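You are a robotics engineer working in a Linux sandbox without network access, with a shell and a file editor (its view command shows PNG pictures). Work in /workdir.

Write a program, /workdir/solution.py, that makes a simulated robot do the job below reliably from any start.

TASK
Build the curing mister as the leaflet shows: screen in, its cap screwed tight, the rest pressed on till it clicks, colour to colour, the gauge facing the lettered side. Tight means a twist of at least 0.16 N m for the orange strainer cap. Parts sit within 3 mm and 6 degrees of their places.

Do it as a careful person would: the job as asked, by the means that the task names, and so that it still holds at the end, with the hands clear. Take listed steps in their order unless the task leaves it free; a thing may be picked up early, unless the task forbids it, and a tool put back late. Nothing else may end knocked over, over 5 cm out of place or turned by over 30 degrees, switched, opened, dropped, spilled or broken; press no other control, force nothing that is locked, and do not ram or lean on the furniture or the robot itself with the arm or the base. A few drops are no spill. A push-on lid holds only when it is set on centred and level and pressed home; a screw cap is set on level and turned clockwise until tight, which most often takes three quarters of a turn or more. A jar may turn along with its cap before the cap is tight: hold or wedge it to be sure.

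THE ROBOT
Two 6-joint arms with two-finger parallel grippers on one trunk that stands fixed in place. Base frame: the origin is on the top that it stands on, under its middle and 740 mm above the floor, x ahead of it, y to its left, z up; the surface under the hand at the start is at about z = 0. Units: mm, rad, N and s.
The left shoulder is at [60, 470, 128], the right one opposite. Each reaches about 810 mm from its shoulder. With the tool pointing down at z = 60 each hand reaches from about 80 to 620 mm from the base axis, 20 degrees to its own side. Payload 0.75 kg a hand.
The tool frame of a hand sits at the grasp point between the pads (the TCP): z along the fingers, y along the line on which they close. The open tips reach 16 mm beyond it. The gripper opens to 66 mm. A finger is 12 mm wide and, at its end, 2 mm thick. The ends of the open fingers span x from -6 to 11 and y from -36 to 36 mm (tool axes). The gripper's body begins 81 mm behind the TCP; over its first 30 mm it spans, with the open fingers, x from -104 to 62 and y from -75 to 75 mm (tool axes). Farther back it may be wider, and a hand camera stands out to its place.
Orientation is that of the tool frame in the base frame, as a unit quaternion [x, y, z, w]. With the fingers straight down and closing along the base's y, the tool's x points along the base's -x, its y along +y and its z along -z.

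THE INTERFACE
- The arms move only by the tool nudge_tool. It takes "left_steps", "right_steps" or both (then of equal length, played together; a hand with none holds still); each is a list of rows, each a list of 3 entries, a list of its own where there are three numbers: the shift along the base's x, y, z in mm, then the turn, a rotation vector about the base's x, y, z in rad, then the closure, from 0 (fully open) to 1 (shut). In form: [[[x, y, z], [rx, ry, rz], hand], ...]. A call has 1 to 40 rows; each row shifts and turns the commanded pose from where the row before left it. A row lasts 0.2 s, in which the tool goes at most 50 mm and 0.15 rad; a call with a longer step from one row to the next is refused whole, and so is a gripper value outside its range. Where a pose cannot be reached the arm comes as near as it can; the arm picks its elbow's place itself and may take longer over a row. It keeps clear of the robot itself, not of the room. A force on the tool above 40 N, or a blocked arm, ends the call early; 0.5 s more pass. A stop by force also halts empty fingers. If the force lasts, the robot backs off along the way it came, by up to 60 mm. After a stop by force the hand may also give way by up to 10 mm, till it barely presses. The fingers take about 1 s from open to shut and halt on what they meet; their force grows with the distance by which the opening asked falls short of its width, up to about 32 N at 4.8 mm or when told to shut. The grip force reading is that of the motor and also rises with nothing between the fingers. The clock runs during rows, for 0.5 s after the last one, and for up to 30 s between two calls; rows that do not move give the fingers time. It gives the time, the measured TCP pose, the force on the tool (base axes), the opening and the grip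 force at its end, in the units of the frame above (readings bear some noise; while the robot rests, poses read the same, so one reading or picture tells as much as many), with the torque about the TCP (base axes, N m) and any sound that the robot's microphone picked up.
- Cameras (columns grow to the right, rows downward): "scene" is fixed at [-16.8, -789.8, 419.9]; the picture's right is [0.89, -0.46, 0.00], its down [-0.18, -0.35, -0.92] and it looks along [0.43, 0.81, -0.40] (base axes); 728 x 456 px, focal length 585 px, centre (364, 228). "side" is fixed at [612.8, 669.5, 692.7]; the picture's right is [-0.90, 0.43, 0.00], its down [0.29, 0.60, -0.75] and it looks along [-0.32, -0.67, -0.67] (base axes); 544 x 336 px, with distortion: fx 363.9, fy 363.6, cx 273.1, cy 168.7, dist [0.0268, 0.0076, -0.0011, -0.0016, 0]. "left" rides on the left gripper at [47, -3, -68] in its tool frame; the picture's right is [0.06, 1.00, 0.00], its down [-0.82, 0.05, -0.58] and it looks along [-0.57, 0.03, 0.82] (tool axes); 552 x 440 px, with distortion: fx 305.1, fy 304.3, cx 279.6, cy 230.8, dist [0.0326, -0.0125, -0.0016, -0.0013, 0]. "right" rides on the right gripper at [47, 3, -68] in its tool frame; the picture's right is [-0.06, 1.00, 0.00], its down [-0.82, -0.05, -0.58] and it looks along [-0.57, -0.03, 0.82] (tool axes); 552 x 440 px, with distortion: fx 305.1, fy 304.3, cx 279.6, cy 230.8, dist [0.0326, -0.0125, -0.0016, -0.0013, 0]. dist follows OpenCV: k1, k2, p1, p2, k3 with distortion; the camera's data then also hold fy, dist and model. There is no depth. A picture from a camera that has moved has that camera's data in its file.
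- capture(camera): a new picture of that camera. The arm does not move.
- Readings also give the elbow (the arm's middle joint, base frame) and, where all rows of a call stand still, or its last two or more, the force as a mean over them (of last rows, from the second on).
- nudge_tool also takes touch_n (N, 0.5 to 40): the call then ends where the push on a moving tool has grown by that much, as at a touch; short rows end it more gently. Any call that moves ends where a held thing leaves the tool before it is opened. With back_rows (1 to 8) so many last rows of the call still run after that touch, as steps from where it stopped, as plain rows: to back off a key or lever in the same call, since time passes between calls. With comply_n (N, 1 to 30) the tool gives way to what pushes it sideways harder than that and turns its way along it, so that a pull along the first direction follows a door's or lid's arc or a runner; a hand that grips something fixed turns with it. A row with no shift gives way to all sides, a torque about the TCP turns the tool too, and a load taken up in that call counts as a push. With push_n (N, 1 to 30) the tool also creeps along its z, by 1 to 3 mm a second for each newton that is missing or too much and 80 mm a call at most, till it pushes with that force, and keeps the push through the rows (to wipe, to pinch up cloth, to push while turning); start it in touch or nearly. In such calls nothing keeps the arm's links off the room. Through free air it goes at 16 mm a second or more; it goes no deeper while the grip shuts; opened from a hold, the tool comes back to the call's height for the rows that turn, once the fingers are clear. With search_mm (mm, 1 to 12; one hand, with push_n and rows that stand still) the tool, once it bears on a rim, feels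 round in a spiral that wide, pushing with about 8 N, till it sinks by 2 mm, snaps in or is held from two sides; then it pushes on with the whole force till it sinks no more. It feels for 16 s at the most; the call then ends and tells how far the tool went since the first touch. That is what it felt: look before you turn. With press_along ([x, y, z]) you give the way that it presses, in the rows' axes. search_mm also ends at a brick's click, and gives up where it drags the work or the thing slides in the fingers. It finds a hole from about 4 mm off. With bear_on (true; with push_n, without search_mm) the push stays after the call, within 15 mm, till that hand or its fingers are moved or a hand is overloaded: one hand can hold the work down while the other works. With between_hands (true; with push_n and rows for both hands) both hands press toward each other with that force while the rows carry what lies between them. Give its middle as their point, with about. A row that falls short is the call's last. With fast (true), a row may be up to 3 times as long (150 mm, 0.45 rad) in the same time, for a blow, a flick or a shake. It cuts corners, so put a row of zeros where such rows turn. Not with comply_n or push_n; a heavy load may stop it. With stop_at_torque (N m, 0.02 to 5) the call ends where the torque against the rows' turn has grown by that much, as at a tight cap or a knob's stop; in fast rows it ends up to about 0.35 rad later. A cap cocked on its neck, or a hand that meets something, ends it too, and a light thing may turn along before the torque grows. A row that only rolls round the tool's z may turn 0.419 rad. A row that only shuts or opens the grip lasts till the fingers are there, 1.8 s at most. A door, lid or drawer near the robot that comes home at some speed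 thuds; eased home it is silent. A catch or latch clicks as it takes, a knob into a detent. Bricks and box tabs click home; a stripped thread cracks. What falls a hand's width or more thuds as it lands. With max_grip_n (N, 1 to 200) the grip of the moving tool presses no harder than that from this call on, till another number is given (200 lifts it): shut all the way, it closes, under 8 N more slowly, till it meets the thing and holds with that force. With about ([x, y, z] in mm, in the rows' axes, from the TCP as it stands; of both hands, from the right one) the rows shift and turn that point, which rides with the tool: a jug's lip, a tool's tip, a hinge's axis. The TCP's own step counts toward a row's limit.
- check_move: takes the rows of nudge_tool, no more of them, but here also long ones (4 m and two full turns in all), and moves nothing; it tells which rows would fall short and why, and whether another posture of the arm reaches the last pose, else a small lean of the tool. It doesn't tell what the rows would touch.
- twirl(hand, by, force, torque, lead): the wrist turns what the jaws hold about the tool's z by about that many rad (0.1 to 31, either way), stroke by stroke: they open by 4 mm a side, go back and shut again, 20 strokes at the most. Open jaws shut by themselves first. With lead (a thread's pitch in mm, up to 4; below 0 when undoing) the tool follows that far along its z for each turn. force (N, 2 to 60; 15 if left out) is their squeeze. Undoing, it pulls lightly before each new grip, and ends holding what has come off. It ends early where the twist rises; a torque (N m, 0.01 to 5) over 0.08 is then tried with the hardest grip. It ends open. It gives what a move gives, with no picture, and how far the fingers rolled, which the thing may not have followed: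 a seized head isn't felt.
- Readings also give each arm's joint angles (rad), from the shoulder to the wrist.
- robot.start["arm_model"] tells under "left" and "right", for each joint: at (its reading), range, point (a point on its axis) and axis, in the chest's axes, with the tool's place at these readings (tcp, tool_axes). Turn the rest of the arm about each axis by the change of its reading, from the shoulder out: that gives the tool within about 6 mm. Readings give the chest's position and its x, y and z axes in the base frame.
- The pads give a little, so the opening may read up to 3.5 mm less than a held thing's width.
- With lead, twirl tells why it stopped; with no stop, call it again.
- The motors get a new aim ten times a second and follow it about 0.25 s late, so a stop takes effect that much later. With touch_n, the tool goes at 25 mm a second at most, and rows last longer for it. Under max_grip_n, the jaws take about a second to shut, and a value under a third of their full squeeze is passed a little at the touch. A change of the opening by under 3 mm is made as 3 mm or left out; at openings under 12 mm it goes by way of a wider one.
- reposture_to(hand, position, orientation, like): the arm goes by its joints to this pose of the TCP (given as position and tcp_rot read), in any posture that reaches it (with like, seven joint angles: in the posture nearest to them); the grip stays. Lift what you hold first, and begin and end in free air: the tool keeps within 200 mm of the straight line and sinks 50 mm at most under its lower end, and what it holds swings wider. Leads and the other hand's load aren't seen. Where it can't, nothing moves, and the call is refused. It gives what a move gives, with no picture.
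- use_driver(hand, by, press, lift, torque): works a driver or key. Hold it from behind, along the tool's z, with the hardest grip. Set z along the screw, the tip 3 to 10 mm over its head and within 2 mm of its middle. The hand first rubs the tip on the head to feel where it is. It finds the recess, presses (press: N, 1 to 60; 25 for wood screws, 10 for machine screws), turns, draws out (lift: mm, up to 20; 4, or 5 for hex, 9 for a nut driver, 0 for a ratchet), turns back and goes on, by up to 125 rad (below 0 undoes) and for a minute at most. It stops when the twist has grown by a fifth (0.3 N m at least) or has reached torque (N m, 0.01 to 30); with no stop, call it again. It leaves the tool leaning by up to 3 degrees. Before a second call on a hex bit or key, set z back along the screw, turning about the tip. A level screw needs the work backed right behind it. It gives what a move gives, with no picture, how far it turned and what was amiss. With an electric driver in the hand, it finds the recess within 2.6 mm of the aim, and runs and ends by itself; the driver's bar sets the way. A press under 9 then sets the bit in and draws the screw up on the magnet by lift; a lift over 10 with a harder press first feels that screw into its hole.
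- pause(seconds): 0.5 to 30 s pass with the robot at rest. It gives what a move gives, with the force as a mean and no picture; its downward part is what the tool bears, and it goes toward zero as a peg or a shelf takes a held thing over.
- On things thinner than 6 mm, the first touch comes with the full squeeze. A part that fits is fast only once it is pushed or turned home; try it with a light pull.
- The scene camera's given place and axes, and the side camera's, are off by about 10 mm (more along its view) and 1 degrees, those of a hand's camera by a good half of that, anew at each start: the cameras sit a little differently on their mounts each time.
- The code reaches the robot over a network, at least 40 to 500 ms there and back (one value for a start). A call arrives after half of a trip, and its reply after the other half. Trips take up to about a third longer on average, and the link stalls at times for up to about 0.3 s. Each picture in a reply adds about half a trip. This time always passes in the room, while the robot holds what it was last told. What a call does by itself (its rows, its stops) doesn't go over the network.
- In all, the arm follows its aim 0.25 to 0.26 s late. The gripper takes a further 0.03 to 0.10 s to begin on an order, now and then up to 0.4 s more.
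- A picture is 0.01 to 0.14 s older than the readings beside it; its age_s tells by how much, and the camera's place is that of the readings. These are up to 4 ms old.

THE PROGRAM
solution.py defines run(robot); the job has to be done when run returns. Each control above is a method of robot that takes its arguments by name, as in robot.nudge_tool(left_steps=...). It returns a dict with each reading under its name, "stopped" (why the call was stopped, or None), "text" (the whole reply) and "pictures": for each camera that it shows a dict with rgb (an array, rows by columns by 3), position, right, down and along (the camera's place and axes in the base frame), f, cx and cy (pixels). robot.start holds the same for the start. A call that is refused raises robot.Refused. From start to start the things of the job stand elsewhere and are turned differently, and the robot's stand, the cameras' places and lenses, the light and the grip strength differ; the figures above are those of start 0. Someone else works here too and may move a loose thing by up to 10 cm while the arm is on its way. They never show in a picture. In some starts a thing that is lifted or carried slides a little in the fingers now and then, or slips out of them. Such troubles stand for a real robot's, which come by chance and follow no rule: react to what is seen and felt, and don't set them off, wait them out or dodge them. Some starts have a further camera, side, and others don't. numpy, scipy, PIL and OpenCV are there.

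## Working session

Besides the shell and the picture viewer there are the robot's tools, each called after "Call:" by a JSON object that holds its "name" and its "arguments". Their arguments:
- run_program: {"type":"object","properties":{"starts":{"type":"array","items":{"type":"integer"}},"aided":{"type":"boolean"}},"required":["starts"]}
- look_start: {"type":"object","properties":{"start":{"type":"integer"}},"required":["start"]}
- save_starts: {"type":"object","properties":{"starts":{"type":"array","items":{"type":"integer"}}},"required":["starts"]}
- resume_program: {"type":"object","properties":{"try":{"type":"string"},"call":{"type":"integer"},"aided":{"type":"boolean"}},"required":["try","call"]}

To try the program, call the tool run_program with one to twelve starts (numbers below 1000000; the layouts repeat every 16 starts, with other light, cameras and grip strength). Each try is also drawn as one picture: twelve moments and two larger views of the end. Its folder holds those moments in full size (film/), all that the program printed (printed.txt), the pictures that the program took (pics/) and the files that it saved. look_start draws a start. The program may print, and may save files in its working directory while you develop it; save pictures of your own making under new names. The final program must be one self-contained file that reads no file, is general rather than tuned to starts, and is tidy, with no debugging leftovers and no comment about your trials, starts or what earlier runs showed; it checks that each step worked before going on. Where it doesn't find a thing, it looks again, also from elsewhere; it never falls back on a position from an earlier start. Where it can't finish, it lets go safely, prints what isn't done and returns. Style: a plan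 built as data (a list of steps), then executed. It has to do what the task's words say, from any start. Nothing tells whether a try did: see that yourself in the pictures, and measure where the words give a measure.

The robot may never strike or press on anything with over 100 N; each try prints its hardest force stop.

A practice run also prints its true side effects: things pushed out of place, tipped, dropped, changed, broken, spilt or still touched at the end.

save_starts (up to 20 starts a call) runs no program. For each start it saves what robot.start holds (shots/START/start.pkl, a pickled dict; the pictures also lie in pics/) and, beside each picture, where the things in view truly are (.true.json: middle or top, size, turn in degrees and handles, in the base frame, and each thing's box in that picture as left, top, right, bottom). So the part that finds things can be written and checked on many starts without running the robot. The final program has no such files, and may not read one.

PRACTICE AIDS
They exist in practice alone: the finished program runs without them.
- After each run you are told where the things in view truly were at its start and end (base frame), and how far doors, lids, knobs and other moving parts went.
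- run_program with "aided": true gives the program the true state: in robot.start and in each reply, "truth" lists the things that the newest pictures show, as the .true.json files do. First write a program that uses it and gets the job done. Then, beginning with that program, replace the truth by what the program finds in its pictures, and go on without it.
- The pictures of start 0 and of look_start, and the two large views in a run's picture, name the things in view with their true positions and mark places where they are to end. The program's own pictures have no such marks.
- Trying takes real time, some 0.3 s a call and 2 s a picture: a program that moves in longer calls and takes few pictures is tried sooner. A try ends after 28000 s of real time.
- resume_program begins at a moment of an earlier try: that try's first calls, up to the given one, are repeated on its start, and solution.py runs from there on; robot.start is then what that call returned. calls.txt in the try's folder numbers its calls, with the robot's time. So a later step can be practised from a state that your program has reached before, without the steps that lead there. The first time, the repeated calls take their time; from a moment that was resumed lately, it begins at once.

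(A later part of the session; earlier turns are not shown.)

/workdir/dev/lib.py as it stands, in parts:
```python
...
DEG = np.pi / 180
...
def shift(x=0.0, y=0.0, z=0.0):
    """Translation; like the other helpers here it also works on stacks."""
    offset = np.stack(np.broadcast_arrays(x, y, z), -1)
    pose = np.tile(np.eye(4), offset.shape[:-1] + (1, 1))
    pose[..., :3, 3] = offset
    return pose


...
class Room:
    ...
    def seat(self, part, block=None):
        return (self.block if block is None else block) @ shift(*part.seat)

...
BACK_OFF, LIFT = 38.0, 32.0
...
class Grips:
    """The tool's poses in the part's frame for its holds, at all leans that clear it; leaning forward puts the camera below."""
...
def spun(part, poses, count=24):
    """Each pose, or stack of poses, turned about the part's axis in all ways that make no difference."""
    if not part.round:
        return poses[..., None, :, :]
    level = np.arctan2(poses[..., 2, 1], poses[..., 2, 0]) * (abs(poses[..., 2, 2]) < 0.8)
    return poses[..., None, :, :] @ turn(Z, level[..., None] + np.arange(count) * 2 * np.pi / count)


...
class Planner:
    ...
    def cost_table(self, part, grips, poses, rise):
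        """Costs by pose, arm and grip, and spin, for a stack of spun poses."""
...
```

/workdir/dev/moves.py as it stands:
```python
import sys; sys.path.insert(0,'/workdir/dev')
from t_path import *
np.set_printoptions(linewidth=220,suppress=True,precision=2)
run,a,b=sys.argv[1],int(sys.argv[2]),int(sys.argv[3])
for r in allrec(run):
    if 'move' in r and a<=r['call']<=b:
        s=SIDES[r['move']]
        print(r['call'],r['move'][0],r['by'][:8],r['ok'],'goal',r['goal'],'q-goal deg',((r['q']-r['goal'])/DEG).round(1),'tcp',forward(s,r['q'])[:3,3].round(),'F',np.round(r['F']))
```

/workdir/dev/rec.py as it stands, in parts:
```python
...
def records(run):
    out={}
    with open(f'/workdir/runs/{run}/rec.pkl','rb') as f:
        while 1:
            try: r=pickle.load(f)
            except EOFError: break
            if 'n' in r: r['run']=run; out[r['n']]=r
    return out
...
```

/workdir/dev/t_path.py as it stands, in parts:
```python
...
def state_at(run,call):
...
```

```bash
cd /workdir; sed -n 425,433p runs/023_start58/log.txt | cut -c1-170; cd dev; cat > t_nr.py <<'E'
from t_path import *
room,arms,pl,last=state_at('023_start58',767); p=room.parts['drain cap']
R=records('023_start58'); 
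print(last['n'],max(R),p.pose)
p.pose=p.pose if p.pose is not None else shift(187,303,12)
for mk in (False,True):
    g=Grips(p,mk)
    picks=pl.cost_table(p,g,spun(p,np.array([p.pose])),LIFT).min((0,2)).reshape(2,-1)
    last_=pl.cost_table(p,g,spun(p,room.seat(p)[None]),p.entry+LIFT).min((0,2)).reshape(2,-1)
    print((g.leans/DEG).round()); print(np.minimum(picks,99).round(1)); print(np.minimum(last_,99).round(1))
print(room.seat(p)[:3,3])
E
python3 t_nr.py
```

```text
 760  1426   56    fit_on_seat> #134 [ 0.   0.1  0.3 -0.2  0.4 -0. ]
 760  1426   56   sits_right> True err [-3.2  3.   0. ] tilt 0/0 TRUE off [ 1. -0.  0.] tilt 0 yaw -79 blk [423.0, 14.0] -82.0
 760  1426   56  press_on> DONE hose tail
 760  1426   56  press_on drain cap
 760  1426   56   inspect drain cap
 767  1441   56     right_way_round> #136 0.12
 767  1441   56    locate> #136 drain cap 0.45 err [-6.8  0.4 -7.7] tilt 0/0
 767  1441   57   route> NO ROUTE
 767  1441   57   make_room drain cap
136 136 [[ -0.14  -0.99  -0.   184.34]
 [  0.99  -0.14  -0.   300.33]
 [  0.    -0.     1.    10.61]
 [  0.     0.     0.     1.  ]]
[-178. -158. -140. -126. -112.  -95.  -78.  -64.  -54.  -44.  -34.  -24.  -12.   -0.   12.   24.   34.   44.   54.   64.   78.   95.  112.  126.  140.  158.  178.]
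[[99.  99.  99.  99.  99.  99.  99.  99.   5.3  0.9  0.9  0.8  0.7 99.   0.8  0.8  0.9  0.9  0.9  1.2 99.  99.  99.  99.  99.  99.  99. ]
 [99.  99.  99.  99.  99.  99.  99.  99.  99.  99.  99.  99.  99.  99.  99.  99.  99.  99.  99.  99.  99.  99.  99.  99.  99.  99.  99. ]]
[[99.  99.  99.  99.  99.  99.  99.  99.   1.7  1.7  1.6  1.4  1.1  0.9  1.1  1.4  1.5  1.6  1.5  1.4 99.  99.  99.  99.  99.  99.  99. ]
 [99.  99.  99.  99.  99.  99.  99.  99.   1.7  1.7  2.9 99.  99.  99.  99.  99.   2.   1.6  1.6  1.5 99.  99.  99.  99.  99.  99.  99. ]]
[-178. -158. -140. -126. -112.  -95.  -78.  -64.  -54.  -44.  -34.  -24.  -12.   -0.   12.   24.   34.   44.   54.   64.   78.   95.  112.  126.  140.  158.  178. -178. -158. -140. -126. -112.  -95.
  -78.  -64.  -54.  -44.  -34.  -24.  -12.   -0.   12.   24.   34.   44.   54.   64.   78.   95.  112.  126.  140.  158.  178.]
[[99.  99.  99.  99.  99.  99.  99.  99.   5.3  0.9  0.9  0.8  0.7 99.   0.8  0.8  0.9  0.9  0.9  1.2 99.  99.  99.  99.  99.  99.  99.  99.  99.  99.  99.  99.  99.  99.  99.  99.  99.  99.  99.
  99.  99.  99.  99.  99.  99.  99.  99.  99.  99.  99.  99.  99.  99.  99. ]
 [99.  99.  99.  99.  99.  99.  99.  99.  99.  99.  99.  99.  99.  99.  99.  99.  99.  99.  99.  99.  99.  99.  99.  99.  99.  99.  99.  99.  99.  99.  99.  99.  99.  99.  99.  99.  99.  99.  99.
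  99.  99.  99.  99.  99.  99.  99.  99.  99.  99.  99.  99.  99.  99.  99. ]]
[[99.  99.  99.  99.  99.  99.  99.  99.   1.7  1.7  1.6  1.4  1.1  0.9  1.1  1.4  1.5  1.6  1.5  1.4 99.  99.  99.  99.  99.  99.  99.  99.  99.  99.  99.  99.  99.  99.  99.  99.  99.  99.  99.
  99.  99.  99.  99.  99.  99.  99.  99.  99.  99.  99.  99.  99.  99.  99. ]
 [99.  99.  99.  99.  99.  99.  99.  99.   1.7  1.7  2.9 99.  99.  99.  99.  99.   2.   1.6  1.6  1.5 99.  99.  99.  99.  99.  99.  99.  99.  99.  99.  99.  99.  99.  99.  99.  99.  99.  99.  99.
  99.  99.  99.  99.  99.  99.  99.  99.  99.  99.  99.  99.  99.  99.  99. ]]
[368.12 129.57  39.91]
```

View /workdir/runs/023_start58/film.png

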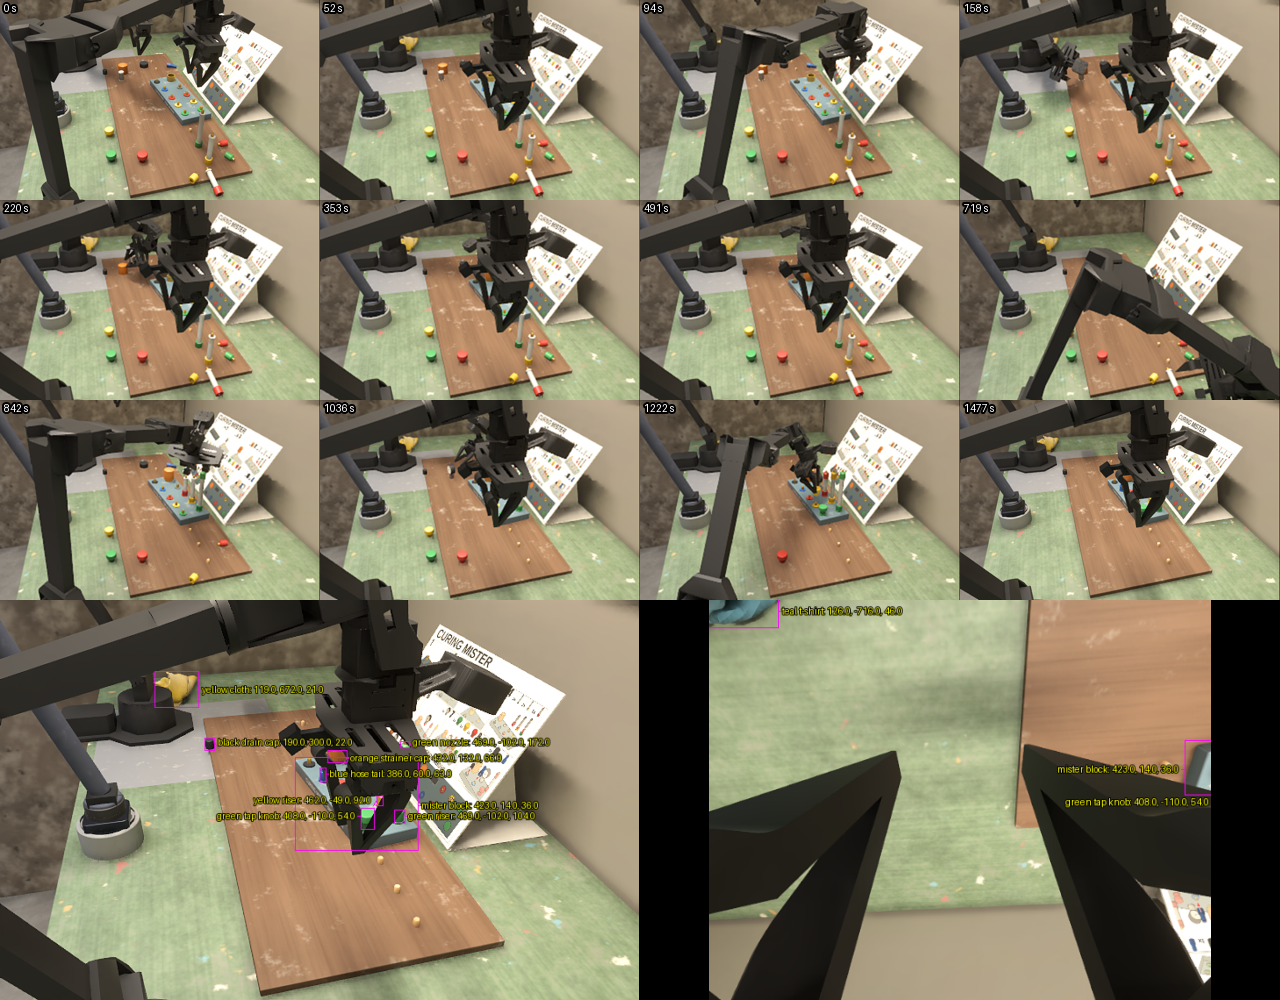

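```bash
cd /workdir; head -8 runs/023_start57/log.txt | cut -c1-260; head -8 runs/023_start57/calls.txt | cut -c1-300; cd dev; python3 moves.py 023_start57 0 6 | cut -c1-250; cd ..; sed -n 218,262p runs/023_start62/log.txt | grep -v take_in | cut -c1-170;  sed -n 330,366p runs/023_start62/log.txt | grep -v take_in| cut -c1-170
```

```text
   0     0    1  /workdir/runs/023_start57
   0     0    1  get_ready 
   1     1    1   !! stopped stopped in row 3 (left hand): the force on the tool passed its limit at 40 N (the readings are from after the stop); the commanded pose is now the measured one heard None
   4     6    1   !! stopped stopped in row 3 (left hand): the force on the tool passed its limit at 40 N (the readings are from after the stop); the commanded pose is now the measured one heard None
  14    15    2  survey 
  14    15    2   find_block 
  17    19    2    take_in> #5 True sup 0.91 n 741 moved [12.6  3.3 -5.5 -0.6]
  20    24    2    take_in> #6 True sup 0.97 n 851 moved [ 1.6 -0.9  2.2  1. ]
1 1.2 s nudge_tool
2 3.3 s nudge_tool
3 4.2 s reposture_to
4 5.5 s nudge_tool
5 7.0 s nudge_tool
6 7.1 s capture
7 8.7 s nudge_tool
8 8.9 s capture
1 l get_read False goal [ 0.14 -0.46  1.81 -0.    1.79  0.14] q-goal deg [ 46.5  62.2 -70.   -0.    7.7  46.2] tcp [352.  59. 243.] F [-18.  25. -14.]
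2 r get_read True goal [ 0.14 -0.46  1.81 -0.    1.79  0.14] q-goal deg [-0.8 -0.1 -1.1  0.4  0.4 -0.5] tcp [ 271. -442.  296.] F [11.  3.  7.]
4 l get_read False goal [ 0.14 -0.46  1.81 -0.    1.79  0.14] q-goal deg [ 45.8  60.1 -66.9   0.1   6.6  45.2] tcp [354.  67. 246.] F [-19.  26. -16.]
 458   917   36    find_in_hand> #73 sup 0.91 n 165 change [-1.3 -0.4  0.4  1.3 -4.4 -1.1] y -0.2 w 20.0 err [-0.   1.7 -0.3] tilt 4/4
 464   925   37    settle> False [ 0.7 -0.1 -0.9]
 465   931   37    wiggle_to> over [-3.6 -0.6  6.6] entry 10.5 F [2.6, 1.7, 11.3] T [-0.32, 0.21, 0.08] w 20.0
 465   931   37   press_home lean 38 q2 1.42
 466   933   37    push over [-3.2 -0.6  6.5] tilt [ 0.2 -0.  -0. ] F [2.7, 2.0, 17.0] T [-0.37, 0.4, 0.07] w 19.6
 467   934   37    push over [-3.  -0.6  6.3] tilt [ 0.2 -0.3  0.4] F [3.6, 5.3, 16.7] T [0.26, -0.02, -0.03] w 19.6
 468   935   37    push over [-4.1 -0.1  5.4] tilt [-0.2  0.1  0.6] F [-1.4, -6.0, 16.4] T [0.62, -0.18, -0.25] w 19.6
 469   937   37    push over [-4.5  0.1  5. ] tilt [-0.3  0.2  0.7] F [8.9, 14.2, 23.3] T [0.55, -0.05, -0.21] w 19.6
 470   938   37    push over [-7.7  1.1  1.5] tilt [-1.2  0.3  0.4] F [9.9, 15.0, 24.9] T [0.71, -0.08, -0.28] w 19.6
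 473   941   37    find_in_hand> #74 sup 0.77 n 96 change [-13.4  -0.   -2.1  -1.1 -13.1   0.5] y -0.2 w 18.5 err [1.3 5.7 1. ] tilt 11/19
 473   941   37    press_on_ledge red riser 10.7
 477   948   37     push over [-2.8  2.5 14.6] tilt [-1.4  0.3  1.4] F [-0.6, -1.2, -9.7] T [0.32, -0.16, -0.08] w 35.5
 478   949   37      push over [-1.7  2.9 17.1] tilt [-1.6  0.2  0.9] F [2.7, 4.6, -7.4] T [0.15, -0.09, -0.06] w 35.5
 478   949   37     settle> True [-0.3  0.   1.2]
 480   952   37     push over [-0.3  4.6 17.3] tilt [-0.3 -0.2  1.1] F [5.6, 9.4, 17.8] T [-0.45, 0.19, 0.09] w 11.8
 481   954   37     push over [-0.1  4.3 17. ] tilt [-0.5 -0.4  1. ] F [6.6, 9.3, 20.9] T [-0.16, 0.24, 0.02] w 11.8
 482   955   37     push over [-0.7  3.7 16.9] tilt [-0.6 -0.3  1.3] F [2.3, 2.7, 19.4] T [0.59, -0.2, -0.21] w 11.8
 483   956   37     push over [-0.9  3.5 16.8] tilt [-0.8 -0.3  1.3] F [5.5, 10.3, 26.5] T [0.51, -0.03, -0.2] w 11.8
 484   957   37     push over [-2.3  1.  14.8] tilt [-1.6 -0.   1.8] F [1.4, 2.4, 28.1] T [0.57, -0.04, -0.17] w 12.2
 485   959   37     push over [-2.3  0.7 14.7] tilt [-1.6  0.1  1.8] F [5.0, 9.1, 31.7] T [0.62, 0.01, -0.24] w 12.2
 485   959   37   let_go F [5.0, 9.1, 31.7] T [0.62, 0.01, -0.24] w 12.2
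 490   966   37    fit_on_seat> #75 [-0.3  0.2  4.8 11.3 -2.4  0. ]
 494   974   37    fit_on_seat> #76 None
 497   983   38    fit_on_seat> #77 None
 497   983   38   sits_right> False err [ 1.3  9.3 -4.1] tilt 0/12 TRUE off [-1. -6.  4.] tilt 12 yaw -172 blk [336.0, 69.0] 95.0
 497   983   38   SETBACK in press_on it is not seen on its seat
 497   983   38  recover 
 499   986   38  press_on red riser
 499   986   38   inspect red riser
 508  1012   39    locate> #79 red riser 0.70 err [-1.   0.2  0.9] tilt 12/12
 508  1012   39   route> left lean 12 r 10 cost 1.3 spot None
 508  1012   39   pick red riser
 513  1029   40    judge #80 0.87 moved [-0.6  0.4 -0.1  0.3 -0.   0. ] err [-1.6  0.4  0.8] tilt 12/12
 515  1033   40    settle> True [0.2 0.5 2.9]
 518  1038   40    settle> True [ 0.7  0.6 -0.2]
 521  1042   40    find_in_hand> #81 sup 0.88 n 171 change [-0.3  0.8  0.4 -3.1  5.3  0.9] y 0.8 w 19.6 err [-0.9  0.2  0.9] tilt 8/7
 521  1042   40   lower_onto 
 525  1054   40    find_in_hand> #82 sup 0.92 n 212 change [ 0.1  0.   0.   0.1  0.1 -0. ] y 0.8 w 19.6 err [-0.8  0.5 -0.2] tilt 1/1
 527  1057   40    find_in_hand> #83 sup 0.91 n 207 change [ 0.  -0.1  0.   0.1  0.1 -0. ] y 0.8 w 19.6 err [-0.7  0.6  0.4] tilt 0/1
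 620  1272   45    find_in_hand> #101 sup 0.87 n 98 change [-0.  -0.  -0.   0.  -0.1 -0. ] y -0.0 w 18.1 err [ 0.2  1.7 -0.7] tilt 0/2
 626  1280   46    settle> False [ 0.7  1.  -0.3]
 627  1286   46    wiggle_to> over [-1.1 -0.5  9.8] entry 10.0 F [2.5, 7.2, 12.8] T [-0.28, 0.05, -0.03] w 18.1
 628  1292   46    wiggle_to> over [-2.4 -0.7  4.6] entry 10.0 F [-2.6, -5.6, 5.0] T [0.04, -0.09, 0.02] w 17.8
 628  1292   46   press_home lean 45 q2 1.20
 629  1294   46    push over [-2.4 -0.6  4.6] tilt [-0.  -0.   0.1] F [3.2, 6.2, 12.8] T [-0.14, 0.25, -0.01] w 17.8
 630  1295   46    push over [-2.4 -0.6  4.5] tilt [ 0.2  0.3 -0. ] F [5.9, 16.8, 19.3] T [0.25, 0.01, -0.03] w 17.8
 631  1296   46    push over [-3.5  0.2  3.3] tilt [-0.2  0.3 -0. ] F [4.3, 8.1, 18.7] T [0.81, -0.15, -0.06] w 17.8
 634  1299   46    find_in_hand> #102 sup 0.81 n 93 change [ -4.5  -0.1   1.8   0.5 -18.9  -0.2] y -0.1 w 17.8 err [-0.1  1.8 -0.3] tilt 18/18
 634  1299   46    press_on_ledge yellow nozzle 9.1
 638  1306   46     push over [ 2.8  2.  21.5] tilt [ 0.1 -0.5 -0.2] F [-0.5, -4.4, -9.4] T [0.35, -0.07, 0.04] w 32.9
 639  1307   46      push over [-1.4  2.1 22.1] tilt [-0.2  0.2  0.2] F [-1.9, -4.6, -8.7] T [0.31, -0.17, -0.03] w 32.9
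 640  1308   46      push over [-0.3  2.5 23.1] tilt [-0.1 -0.2  0.4] F [9.6, 23.3, 3.7] T [-0.38, 0.22, 0.01] w 32.9
 641  1310   46      push over [-0.4  1.9 19.6] tilt [ 0.   0.2 -0.2] F [9.2, 24.4, 3.3] T [-0.35, 0.16, 0.02] w 32.9
 641  1310   46     settle> True [ 0.2 -0.1 -0.5]
 643  1313   46     push over [-1.8  4.  20.8] tilt [ 1.5 -0.1  0.5] F [6.2, 15.4, 19.9] T [-0.36, 0.19, -0.02] w 0.0
 644  1314   46     push over [-2.4  3.  19.8] tilt [1.1 0.  0.2] F [4.0, 9.5, 19.8] T [0.59, 0.03, 0.0] w 0.0
 645  1316   46     push over [-2.6  2.5 19.5] tilt [1.  0.1 0.3] F [9.0, 25.6, 28.8] T [0.69, 0.02, 0.02] w 0.0
 646  1317   46     push over [-3.3  0.5 19.2] tilt [0.5 0.3 0.5] F [2.7, 10.3, 24.3] T [0.91, -0.1, 0.01] w 0.0
 647  1318   46     push over [-8.5 -0.6 16.5] tilt [-0.6  1.2  0.8] F [-3.3, 2.0, 19.6] T [-0.14, -0.02, -0.16] w 0.0
 647  1318   46   let_go F [-3.3, 2.0, 19.6] T [-0.14, -0.02, -0.16] w 0.0
 652  1325   46    fit_on_seat> #103 [ 0.6 -0.2  0.2 -1.2  1.1 -0. ]
 652  1325   46   sits_right> True err [-0.8  1.8 -6. ] tilt 0/1 TRUE off [-0.  1.  6.] tilt 1 yaw 179 blk [338.0, 64.0] 94.0
 652  1325   46   SETBACK in press_on it does not click
 652  1325   46  recover 
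 654  1328   46  press_on red nozzle
 654  1328   46   inspect red nozzle
 661  1345   47    locate> #105 red nozzle 0.91 err [-2.2  0.6  0.8] tilt 91/90
 661  1345   48   route> right lean -44 r 10 cost 5.4 spot None
 661  1345   48   pick red nozzle
 665  1354   48    judge #106 0.96 moved [ 0.1 -0.9 -0.6  0.   0.  -0.2] err [-2.  -0.3  0.2] tilt 91/90
 666  1356   48    settle> True [ 0.8 -0.4 -0.1]
 668  1360   48    settle> True [-0.2 -0.6 -0.7]
```

```bash
cd /workdir; f(){ echo "--- $1"; sed -n $2p runs/023_start$1/log.txt | grep -v "take_in\|right_way" | cut -c1-${3:-175}; }; f 56 415,452; f 59 18,32; f 60 352,368 230; f 65 44,76 230; f 65 232,246
```

```text
--- 56
 725  1228   55   let_go F [6.8, 18.6, 16.8] T [-0.41, -0.06, -0.09] w 27.4
 730  1234   55    fit_on_seat> #123 [ 0.6 -0.3 -0.5 -0.8 -0.8 -0. ]
 730  1234   55   sits_right> True err [ 3.6 -1.2 -0.6] tilt 0/0 TRUE off [ 1. -1.  0.] tilt 0 yaw -85 blk [328.0, 69.0] -62.0
 730  1234   55  press_on> DONE red knob
 730  1234   55  press_on hose tail
 730  1234   55   inspect hose tail
 739  1251   55    locate> #125 
 739  1251   55   search_near hose tail
 745  1261   56    locate> #127 
 745  1261   56    locate> #127 
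 745  1261   56   survey 
 745  1261   56    find_block 
 769  1295   58    find_block 
 796  1346   62    locate> #143 drain cap 0.88 err [ 3.5 -0.1 -0.6] tilt 0/0
 796  1346   63    locate> #143 
 796  1346   63   survey> board [358.3   49.98] missing ['hose tail']
 796  1346   63   SETBACK in press_on it is not to be found
 796  1346   63  recover 
 798  1350   63  press_on drain cap
 798  1350   63   inspect drain cap
 806  1365   63    locate> #145 drain cap 0.97 err [ 4.  -0.5 -0.2] tilt 0/0
 806  1365   63   route> left lean 12 r 9 cost 1.9 spot None
 806  1365   63   pick drain cap
 810  1370   63    judge #146 0.88 moved [ 0.   0.4  0.2 -0.  -0.2 -0. ] err [ 4.  -0.1  0. ] tilt 0/0
 811  1372   63    settle> True [-0.  -0.1  0.7]
 812  1373   63    settle> True [0.2 1.1 0.7]
 815  1377   63    find_in_hand> #147 sup 0.90 n 82 change [-0.6 -0.  -0.5  0.1 -3.3 -0. ] y -0.1 w 17.8 err [ 4.2 -0.5  0.7] tilt 3/1
 815  1377   63   lower_onto 
 818  1381   64    find_in_hand> #148 sup 0.88 n 81 change [-0.  -0.  -0.1  0.  -0.6 -0. ] y -0.1 w 17.8 err [ 3.3 -1.   0.6] tilt 1/3
--- 59
  76   110   14  survey> board [351.86  52.34] missing []
  76   110   14  drop_in screen
  76   110   14   inspect screen
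  84   139   14    locate> #26 screen 0.66 err [-4.2 -1.  -0.4] tilt 93/90
  84   139   14   route> left lean 44 r 11 cost 5.7 spot None
  84   139   14   pick screen
  88   149   14    judge #27 0.46 moved [ 0.5  1.1  1.5  0.2 -7.8  0.7] err [-3.4 -0.2 -1.8] tilt 101/90
  89   151   14    settle> True [-0.6  1.  -0.7]
  91   154   14    settle> False [-5.6 -4.4  3. ]
  91   154   14    let_go F [-11.3, 0.6, 22.3] T [0.1, 3.4, -0.48] w 36.0
  95   159   14    SETBACK in pick the hand does not get there
  95   159   14  recover 
  97   162   14  drop_in screen
  97   162   14   inspect screen
 104   172   15    locate> #29 screen 0.62 err [-4.  -0.1 -0.4] tilt 92/90
--- 60
 678  1161   53  press_on> DONE gauge
 678  1161   53  press_on green knob
 678  1161   53   inspect green knob
 687  1182   54    locate> #117 green knob 0.97 err [ 1.8  2.1 -0.1] tilt 180/180
 687  1182   55   route> right lean -126 r 14 cost 10.9 spot (array([ 257., -130.,   28.]), array([-0.5,  0.9, -0.1]))
 687  1182   55   pick green knob
 692  1197   55    judge #118 0.92 moved [-2.2  0.3 -0.5  0.   0.  -0. ] err [-0.5  2.4 -0.6] tilt 180/180
 693  1199   55    settle> True [ 0.3  1.1 -0.3]
 694  1200   55    !! short ["right hand out of reach, approached as far as the arm can: row 2 (row 2: the arm would meet the robot's body; short by 4.0 mm and 0.0 rad)"]
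 695  1201   55     !! short ["right hand out of reach, approached as far as the arm can: row 1 (row 1: the arm would meet the robot's body; short by 5.0 mm and 0.017 rad)"]
 695  1201   55    settle> False [-9.2  6.4  7.9]
 695  1201   55    let_go F [-2.0, 1.3, 7.3] T [-0.25, -0.21, -0.14] w 41.9
 699  1206   55    SETBACK in pick the hand does not get there
 699  1206   55  recover 
 701  1209   56  press_on yellow knob
 701  1209   56   inspect yellow knob
 708  1220   56    locate> #120 yellow knob 0.95 err [0.5 2.1 0.1] tilt 0/0
--- 65
 110   190   18   inspect strainer cap
 117   203   18    locate> #34 strainer cap 0.93 err [ 5.1 -0.  -1.5] tilt 89/90
 117   203   20   route> left lean -126 r 21 cost 7.4 spot (array([279., 354.,  33.]), array([0.4, 0.9, 0. ]))
 117   203   20   pick strainer cap
 121   210   20    judge #35 0.94 moved [ 0.9 -0.7  0.9  0.  -0.4 -0.8] err [ 5.9 -0.4 -0.7] tilt 90/90
 122   212   20    settle> True [-0.1  1.  -0.5]
 123   214   20    !! short ["left hand out of reach, approached as far as the arm can: row 3 (row 3: the arm would meet the robot's body; short by 5.0 mm and 0.0 rad)"]
 124   214   20     !! short ["left hand out of reach, approached as far as the arm can: row 1 (row 1: the arm would meet the robot's body; short by 5.0 mm and 0.017 rad)"]
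 124   214   20    settle> False [7.3 2.  9.1]
 124   214   20    let_go F [2.3, -0.1, 6.7] T [0.18, 0.28, -0.08] w 55.1
 128   220   20    SETBACK in pick the hand does not get there
 128   220   20  recover 
 130   222   20  screw_on strainer cap
 130   222   20   inspect strainer cap
 137   231   20    locate> #37 strainer cap 0.89 err [ 5.2 -0.6 -0.8] tilt 90/90
 137   231   21   route> left lean -126 r 21 cost 14.3 spot (array([290., 353.,  33.]), array([0.7, 0.8, 0. ]))
 137   231   21   pick strainer cap
 141   239   22    judge #38 0.90 moved [ 0.9  0.4  0.2  0.  -0.2 -0. ] err [ 6.2 -0.1 -0.7] tilt 90/90
 142   241   22    settle> True [-1.   0.4 -0.3]
 143   242   22    !! short ["left hand out of reach, approached as far as the arm can: row 2 (row 2: the arm would meet the robot's body; short by 4.0 mm and 0.0 rad)"]
 144   242   22     !! short ["left hand out of reach, approached as far as the arm can: row 1 (row 1: the arm would meet the robot's body; short by 4.0 mm and 0.017 rad)"]
 144   242   22    settle> False [ 6.2  0.6 10.6]
 144   242   22    let_go F [3.6, -0.7, 6.7] T [0.15, 0.31, -0.15] w 55.1
 148   248   22    SETBACK in pick the hand does not get there
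 148   248   22  recover 
 150   250   22  screw_on strainer cap
 150   250   22   inspect strainer cap
 157   260   22    locate> #40 strainer cap 0.96 err [ 4.8 -0.7 -1. ] tilt 90/90
 157   260   27   route> left lean 126 r 21 cost 7.2 spot (array([280., 396.,  33.]), array([-0.3, -0.9,  0. ]))
 157   260   27   pick strainer cap
--- 65
 461   818   47  press_on green nozzle
 461   818   47   inspect green nozzle
 468   831   49    locate> #80 green nozzle 0.98 err [ 8.8  1.1 -0.6] tilt 91/90
 468   831   49   route> right lean 44 r 10 cost 4.8 spot None
 468   831   49   pick green nozzle
 473   844   49    judge #81 0.00 moved [0. 0. 0. 0. 0. 0.] err [ 54.8 -79.9  -0.6] tilt 91/90
 473   844   49    SETBACK in pick it is not where it was
 473   844   49  recover 
 475   846   49  press_on yellow nozzle
 475   846   49   inspect yellow nozzle
 482   855   50    locate> #83 yellow nozzle 0.93 err [11.   2.4 -0.6] tilt 91/90
 482   855   51   route> right lean -64 r 10 cost 7.0 spot None
 482   855   51   pick yellow nozzle
 486   866   51    judge #84 0.99 moved [-0.8 -0.2 -0.4  0.3  0.4 -0.3] err [10.1  2.1 -1.1] tilt 91/90
 487   868   51    settle> True [0.7 0.5 2.1]
```

```bash
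cd /workdir; f(){ echo "--- $1"; sed -n $2p runs/023_start$1/log.txt | grep -v "take_in\|right_way\|settle> True" | cut -c1-${3:-160}; }; f 61 370,412; f 61 478,488;  f 63 452,530 | grep -v "find_in" ; f 57 510,535
```

```text
--- 61
 685  1209   47    judge #120 0.77 moved [ 0.8  0.  -2.2  6.3  3.9  2.2] err [10.1 -7.4  4.2] tilt 103/70
 691  1217   47    find_in_hand> #121 sup 0.65 n 140 change [-1.8 -0.5 -0.5  0.3 -3.1  0.3] y -0.5 w 27.0 err [ 9.5 -7.4  4.2] tilt 107/70
 691  1217   47   lower_onto 
 694  1226   48    find_in_hand> #122 sup 0.65 n 119 change [-0.6 -0.3 -0.1  0.8 -2.1  1. ] y -0.8 w 27.0 err [  0.    4.8 -14.4] tilt 2/176
 696  1228   48    find_in_hand> #123 sup 0.67 n 113 change [ 0.2 -0.1  0.1  0.3  0.4  0.3] y -1.0 w 27.0 err [  0.9   4.4 -14.7] tilt 1/178
 698  1236   48    wiggle_to> over [-3.7 -2.8 -2.5] entry 10.5 F [-2.3, -6.5, 4.6] T [0.06, -0.09, 0.1] w 27.0
 698  1236   48   press_home lean 50 q2 1.69
 701  1238   48    find_in_hand> #124 sup 0.71 n 139 change [-0.2 -0.1 -0.2  0.1 -0.6  0.2] y -1.1 w 27.0 err [  0.5   4.6 -13.9] tilt 2/177
 701  1238   48    press_on_ledge yellow knob 5.0
 705  1243   48     push over [ 4.7  2.2 20.7] tilt [-0.5 -0.9  0.7] F [0.8, 2.6, -8.7] T [0.25, 0.0, 0.36] w 42.2
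 706  1244   48      push over [ 5.   2.2 21.1] tilt [ 0.2 -0.9  0.2] F [4.4, 13.2, -5.8] T [0.0, 0.11, -0.04] w 42.2
 707  1246   48      push over [ 5.1  1.5 22.6] tilt [ 0.1 -0.9  0.3] F [6.2, 15.2, -4.2] T [-0.15, 0.03, -0.4] w 42.2
 709  1248   48     push over [ 2.8 -0.2  6.7] tilt [-0.4  0.2  0.2] F [0.7, 2.3, 4.9] T [-0.29, -0.14, -0.18] w 0.0
 709  1248   48   let_go F [0.7, 2.3, 4.9] T [-0.29, -0.14, -0.18] w 0.0
 714  1255   49    fit_on_seat> #125 None
 718  1263   49    fit_on_seat> #126 None
 721  1267   49    fit_on_seat> #127 None
 721  1267   49   sits_right> False err [69.  74.2 28.4] tilt 0/70 TRUE off [-68. -71. -28.] tilt 70 yaw -131 blk [354.0, -3.0] -25.0
 721  1267   49   SETBACK in press_on it is not seen on its seat
 721  1267   49  recover 
 723  1270   49  press_on red knob
 723  1270   49   inspect red knob
 729  1279   50    locate> #129 red knob 0.98 err [ 3.2  1.7 -0.7] tilt 0/0
 729  1279   50   route> right lean 12 r 14 cost 0.6 spot None
 729  1279   50   pick red knob
 733  1285   50    judge #130 0.97 moved [-0.1  0.1 -0.3  0.1  0.1 -0. ] err [ 3.1  1.7 -1. ] tilt 0/0
 739  1293   50    find_in_hand> #131 sup 0.77 n 124 change [-1.7  0.2  0.1 -0.5 -0.   0.1] y 0.1 w 27.3 err [ 3.3  1.8 -0.9] tilt 1/1
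 739  1293   50   lower_onto 
 742  1300   50    find_in_hand> #132 sup 0.93 n 120 change [ 0.3  0.1 -0.2 -0.9  0.4  0.2] y 0.2 w 27.3 err [ 1.1  4.2 -0.4] tilt 1/1
 744  1303   50    find_in_hand> #133 sup 0.75 n 126 change [-0.2 -0.3 -0.   1.3 -1.6 -0.3] y -0.1 w 27.3 err [ 0.1  4.2 -0.3] tilt 2/0
--- 61
 846  1472   57    find_in_hand> #153 sup 0.91 n 112 change [-0.4  0.1  0.3 -0.4 -0.3  0.1] y -0.0 w 19.8 err [-2.2  2.7  0.8] tilt 0/0
 846  1472   57   lower_onto 
 849  1478   57    find_in_hand> #154 sup 0.95 n 110 change [ 0.   0.   0.1 -0.   0.2  0. ] y 0.0 w 19.8 err [0.6 3.5 1. ] tilt 0/1
 851  1480   58    find_in_hand> #155 sup 0.92 n 102 change [ 0.  -0.  -0.   0.1  0.  -0. ] y -0.0 w 19.8 err [1.  3.6 0.6] tilt 0/1
 851  1480   58     loosen_all 
 854  1489   58    wiggle_to> over [-1.8  1.6  1.4] entry 10.5 F [3.7, -9.5, 7.8] T [0.35, 0.07, 0.0] w 19.8
 854  1489   58   press_home lean 11 q2 1.29
--- 63
 813  1545   56    push over [ 0.9 -0.6  0.4] tilt [ 0.3 -0.   0.2] F [-5.5, -12.6, 12.3] T [0.01, -0.06, -0.03] w 27.2
 814  1546   56    !! stopped None heard snap
 814  1546   56    push over [ 0.7 -0.1 -0.4] tilt [0.2 0.3 0. ] F [3.8, 6.9, 25.8] T [-0.37, 0.0, -0.05] w 27.2
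 814  1546   56   let_go F [3.8, 6.9, 25.8] T [-0.37, 0.0, -0.05] w 27.2
 819  1552   56    fit_on_seat> #140 [ 0.4 -0.2 -0.9  0.  -0.8 -0. ]
 819  1552   56   sits_right> True err [ 0.   3.7 -0.7] tilt 0/0 TRUE off [-1.  1.  0.] tilt 0 yaw -159 blk [318.0, -39.0] 178.0
 819  1552   56  press_on> DONE red knob
 819  1552   56  press_on hose tail
 819  1552   56   inspect hose tail
 828  1572   57    locate> #142 hose tail 0.90 err [-1.7  6.1 -2. ] tilt 96/97
 828  1572   58   route> left lean -54 r 10 cost 7.9 spot None
 828  1572   58   pick hose tail
 832  1578   58    judge #143 0.95 moved [-0.5  0.1 -1.2  0.1  0.   0. ] err [-2.2  6.2 -3.2] tilt 97/97
 837  1585   58   lower_onto 
 844  1603   58    wiggle_to> over [ 0.2  0.8 12.5] entry 10.5 F [-6.2, 5.0, 11.5] T [-0.24, 0.13, 0.17] w 19.9
 845  1609   58    wiggle_to> over [ 0.   1.3 12.2] entry 10.5 F [-5.4, 5.8, 14.0] T [-0.35, 0.16, 0.18] w 19.9
 852  1621   59    wiggle_to> over [-1.5 -1.2 12.2] entry 10.5 F [-3.7, 5.1, 13.2] T [-0.27, 0.3, -0.01] w 19.9
 853  1627   59    wiggle_to> over [-0.6 -0.9 11.8] entry 10.5 F [-3.6, 4.4, 13.3] T [-0.14, 0.22, 0.05] w 19.8
 858  1637   59    wiggle_to> over [ 1.1 -0.4 13.2] entry 10.5 F [-7.4, 6.1, 10.2] T [-0.37, -0.08, 0.28] w 19.8
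 859  1643   59    wiggle_to> over [ 1.4 -1.7 12.5] entry 10.5 F [8.9, -3.4, 18.6] T [0.16, 0.3, -0.41] w 19.8
 864  1653   59    wiggle_to> over [-2.1  1.1 13.3] entry 10.5 F [13.0, -8.6, 16.9] T [0.12, 0.3, -0.31] w 19.8
 865  1658   59    wiggle_to> over [ 0.1  1.  13. ] entry 10.5 F [5.8, -3.5, 16.1] T [0.14, 0.29, -0.31] w 19.8
 873  1672   59    wiggle_to> over [ 1.   3.7 13.3] entry 10.5 F [2.7, -3.0, 12.1] T [-0.15, 0.01, 0.19] w 19.8
 874  1678   59    wiggle_to> over [ 2.   3.2 13. ] entry 10.5 F [-6.3, 4.2, 11.4] T [-0.21, -0.04, 0.22] w 19.8
 879  1688   60    wiggle_to> over [-1.7 -2.3 13.4] entry 10.5 F [3.5, -2.6, 14.0] T [-0.03, 0.17, -0.19] w 19.8
 880  1694   60    wiggle_to> over [-2.  -3.2 12.1] entry 10.5 F [13.3, -6.7, 18.1] T [0.0, 0.49, -0.31] w 19.9
 885  1704   60    wiggle_to> over [ 3.2 -0.2 10.5] entry 10.5 F [-4.1, 4.8, 10.9] T [-0.1, -0.08, 0.12] w 19.9
 886  1710   60    wiggle_to> over [ 3.1  0.4 10.4] entry 10.5 F [0.9, 0.2, 11.4] T [-0.29, -0.01, 0.14] w 19.9
 892  1721   60    wiggle_to> over [-1.   3.3 13.1] entry 10.5 F [6.6, -5.3, 15.8] T [0.15, 0.35, -0.25] w 19.7
 893  1726   60    wiggle_to> over [ 0.7  2.5 12.6] entry 10.5 F [-4.8, 4.7, 13.1] T [-0.05, -0.18, 0.13] w 19.7
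 893  1726   60    SETBACK in lower_onto it does not go in
 893  1726   60  recover 
 896  1732   60   put_aside 
 896  1732   60    set_down [329.68 334.24  12.  ]
 901  1742   60     let_go F [12.7, -5.2, 20.0] T [0.58, 0.51, -0.2] w 19.7
 906  1749   61     judge #154 0.78 moved [ 0.3 -0.5 -1.8 -0.  -0.  -0. ] err [-3.2  6.2 -1.8] tilt 0/0
 906  1749   61  press_on drain cap
 906  1749   61   inspect drain cap
 913  1761   61    locate> #156 drain cap 0.91 err [-3.3  4.2 -1.8] tilt 0/0
 913  1761   61   route> left lean 24 r 9 cost 2.6 spot None
 913  1761   61   pick drain cap
 918  1774   61    judge #157 0.88 moved [ 0.3 -1.   0.1 -0.1 -0.3  0. ] err [-3.   3.2 -1.7] tilt 0/0
 924  1782   61   lower_onto 
--- 57
 886  1633   72    wiggle_to> over [ 0.4 -0.9  8.3] entry 10.5 F [5.4, -9.4, 7.4] T [-0.39, -0.05, -0.17] w 17.8
 887  1638   72    wiggle_to> over [2.3 1.7 4.2] entry 10.5 F [-1.6, 6.8, 6.1] T [-0.35, 0.3, -0.15] w 17.8
 887  1638   72   press_home lean 35 q2 0.93
 888  1639   72    push over [1.9 1.6 4. ] tilt [-0.7  0.1  0.3] F [0.7, 0.4, 12.0] T [-0.15, 0.59, -0.26] w 17.8
 889  1641   72    push over [2.1 2.  3.5] tilt [-0.9  0.4  0.7] F [5.0, -9.3, 16.9] T [-0.2, 0.65, -0.09] w 17.8
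 890  1642   72    push over [2.1 2.2 3.2] tilt [-1.2  0.7  0.9] F [10.2, -19.9, 22.1] T [0.09, 0.74, 0.16] w 17.8
 891  1643   72    push over [2.5 2.4 2.8] tilt [-1.4  1.   1.4] F [2.8, 4.1, 20.1] T [-0.6, 0.47, -0.29] w 17.8
 892  1644   72    push over [2.8 3.2 2.3] tilt [-1.6  1.4  1.6] F [11.0, -13.7, 26.3] T [-0.37, 0.75, -0.15] w 17.8
 895  1646   72    find_in_hand> #153 sup 0.00 n 0 change [0. 0. 0. 0. 0. 0.] y 0.2 w 17.8 err [ 0.5 -0.6 -1.4] tilt 3/16
 895  1646   72    SETBACK in press_home it does not sit in the fingers as it should
 895  1646   72  recover 
 898  1652   72   push over [ 1.3  3.8 36.1] tilt [-1.7  1.5  1.5] F [-1.7, 3.0, -9.2] T [-0.32, -0.23, -0.22] w 17.8
 898  1652   72   put_aside 
 898  1652   72    set_down [ 124.17 -191.15    0.  ]
 900  1658   73     push over [-157.6  252.2   -6.4] tilt [ -0.2  -1.  -69. ] F [0.9, -7.3, 6.2] T [0.5, -0.04, -0.05] w 17.8
 901  1660   73     push over [-158.7  254.   -34.7] tilt [ -0.1  -0.4 -69.4] F [-0.5, 2.5, 6.0] T [0.51, -0.03, -0.01] w 17.8
 902  1661   73     push over [-159.3  253.7  -39.9] tilt [ -0.4  -0.8 -69.3] F [0.4, -7.9, 7.3] T [0.56, 0.0, -0.01] w 17.8
 903  1663   73     push over [-160.5  253.4  -39.9] tilt [ -0.7  -1.1 -69.2] F [2.0, -6.8, 8.8] T [0.55, 0.06, -0.01] w 17.8
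 903  1663   73     let_go F [2.0, -6.8, 8.8] T [0.55, 0.06, -0.01] w 17.8
 907  1669   73      push over [-272.2  -89.1  -10.5] tilt [ -1.5  -1.2 -69.5] F [1.9, -24.7, -6.1] T [-0.44, -0.09, 0.02] w 32.7
 908  1669   73     judge #154 0.96 moved [-0.5 -2.9 -2.2  0.  -0.1  0. ] err [-1.1 -1.2 -2.2] tilt 0/0
 908  1669   73  press_on drain cap
 908  1669   73   inspect drain cap
 910  1676   73    push over [-122.8  515.   224.5] tilt [ 6.1 35.  16.9] F [12.9, -3.4, 8.1] T [0.03, -0.47, -0.01] w 32.7
 912  1684   73    push over [-246.1 -133.4   -2.3] tilt [-31.5  27.1 158.9] F [1.6, 0.6, 7.8] T [-0.32, 0.13, 0.03] w 34.6
```

```bash
cd /workdir; ls; wc -l src/*; cat build.py; cat tools/ed.py
```

```text
build.py
dev
pics
runs
shots
solution.py
src
start0
tools
view
   137 src/10_geometry.py
   182 src/20_shapes.py
   120 src/25_parts.py
    34 src/30_colours.py
   228 src/35_vision.py
   157 src/38_room.py
   239 src/40_search.py
    72 src/45_calibration.py
   198 src/50_arm.py
   288 src/60_planning.py
   182 src/70_watching.py
   396 src/80_building.py
    56 src/90_plan.py
  2289 total
import sys,glob
code='\n\n'.join(open(f).read() for f in sorted(glob.glob('/workdir/src/*.py')))
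open('/workdir/dev/lib.py','w').write(code)
if len(sys.argv)>1:
    extra=''.join('\n\n'+open(f).read() for f in sys.argv[1:] if f!='final')
    open('/workdir/solution.py','w').write(code+extra)
def sub(path,old,new):
    p='/workdir/src/'+path if not path.startswith(('/','dev')) else path
    import glob
    p=glob.glob(p+'*')[0]; s=open(p).read(); assert s.count(old)==1,(p,s.count(old),old[:70]); open(p,'w').write(s.replace(old,new))
def swap(path,start,end,new):
    import glob
    p=glob.glob('/workdir/src/'+path+'*')[0]; s=open(p).read(); assert s.count(start)==1,(p,s.count(start),start); a=s.index(start); b=s.index(end,a+1) if end else len(s); open(p,'w').write(s[:a]+new+s[b:])
```

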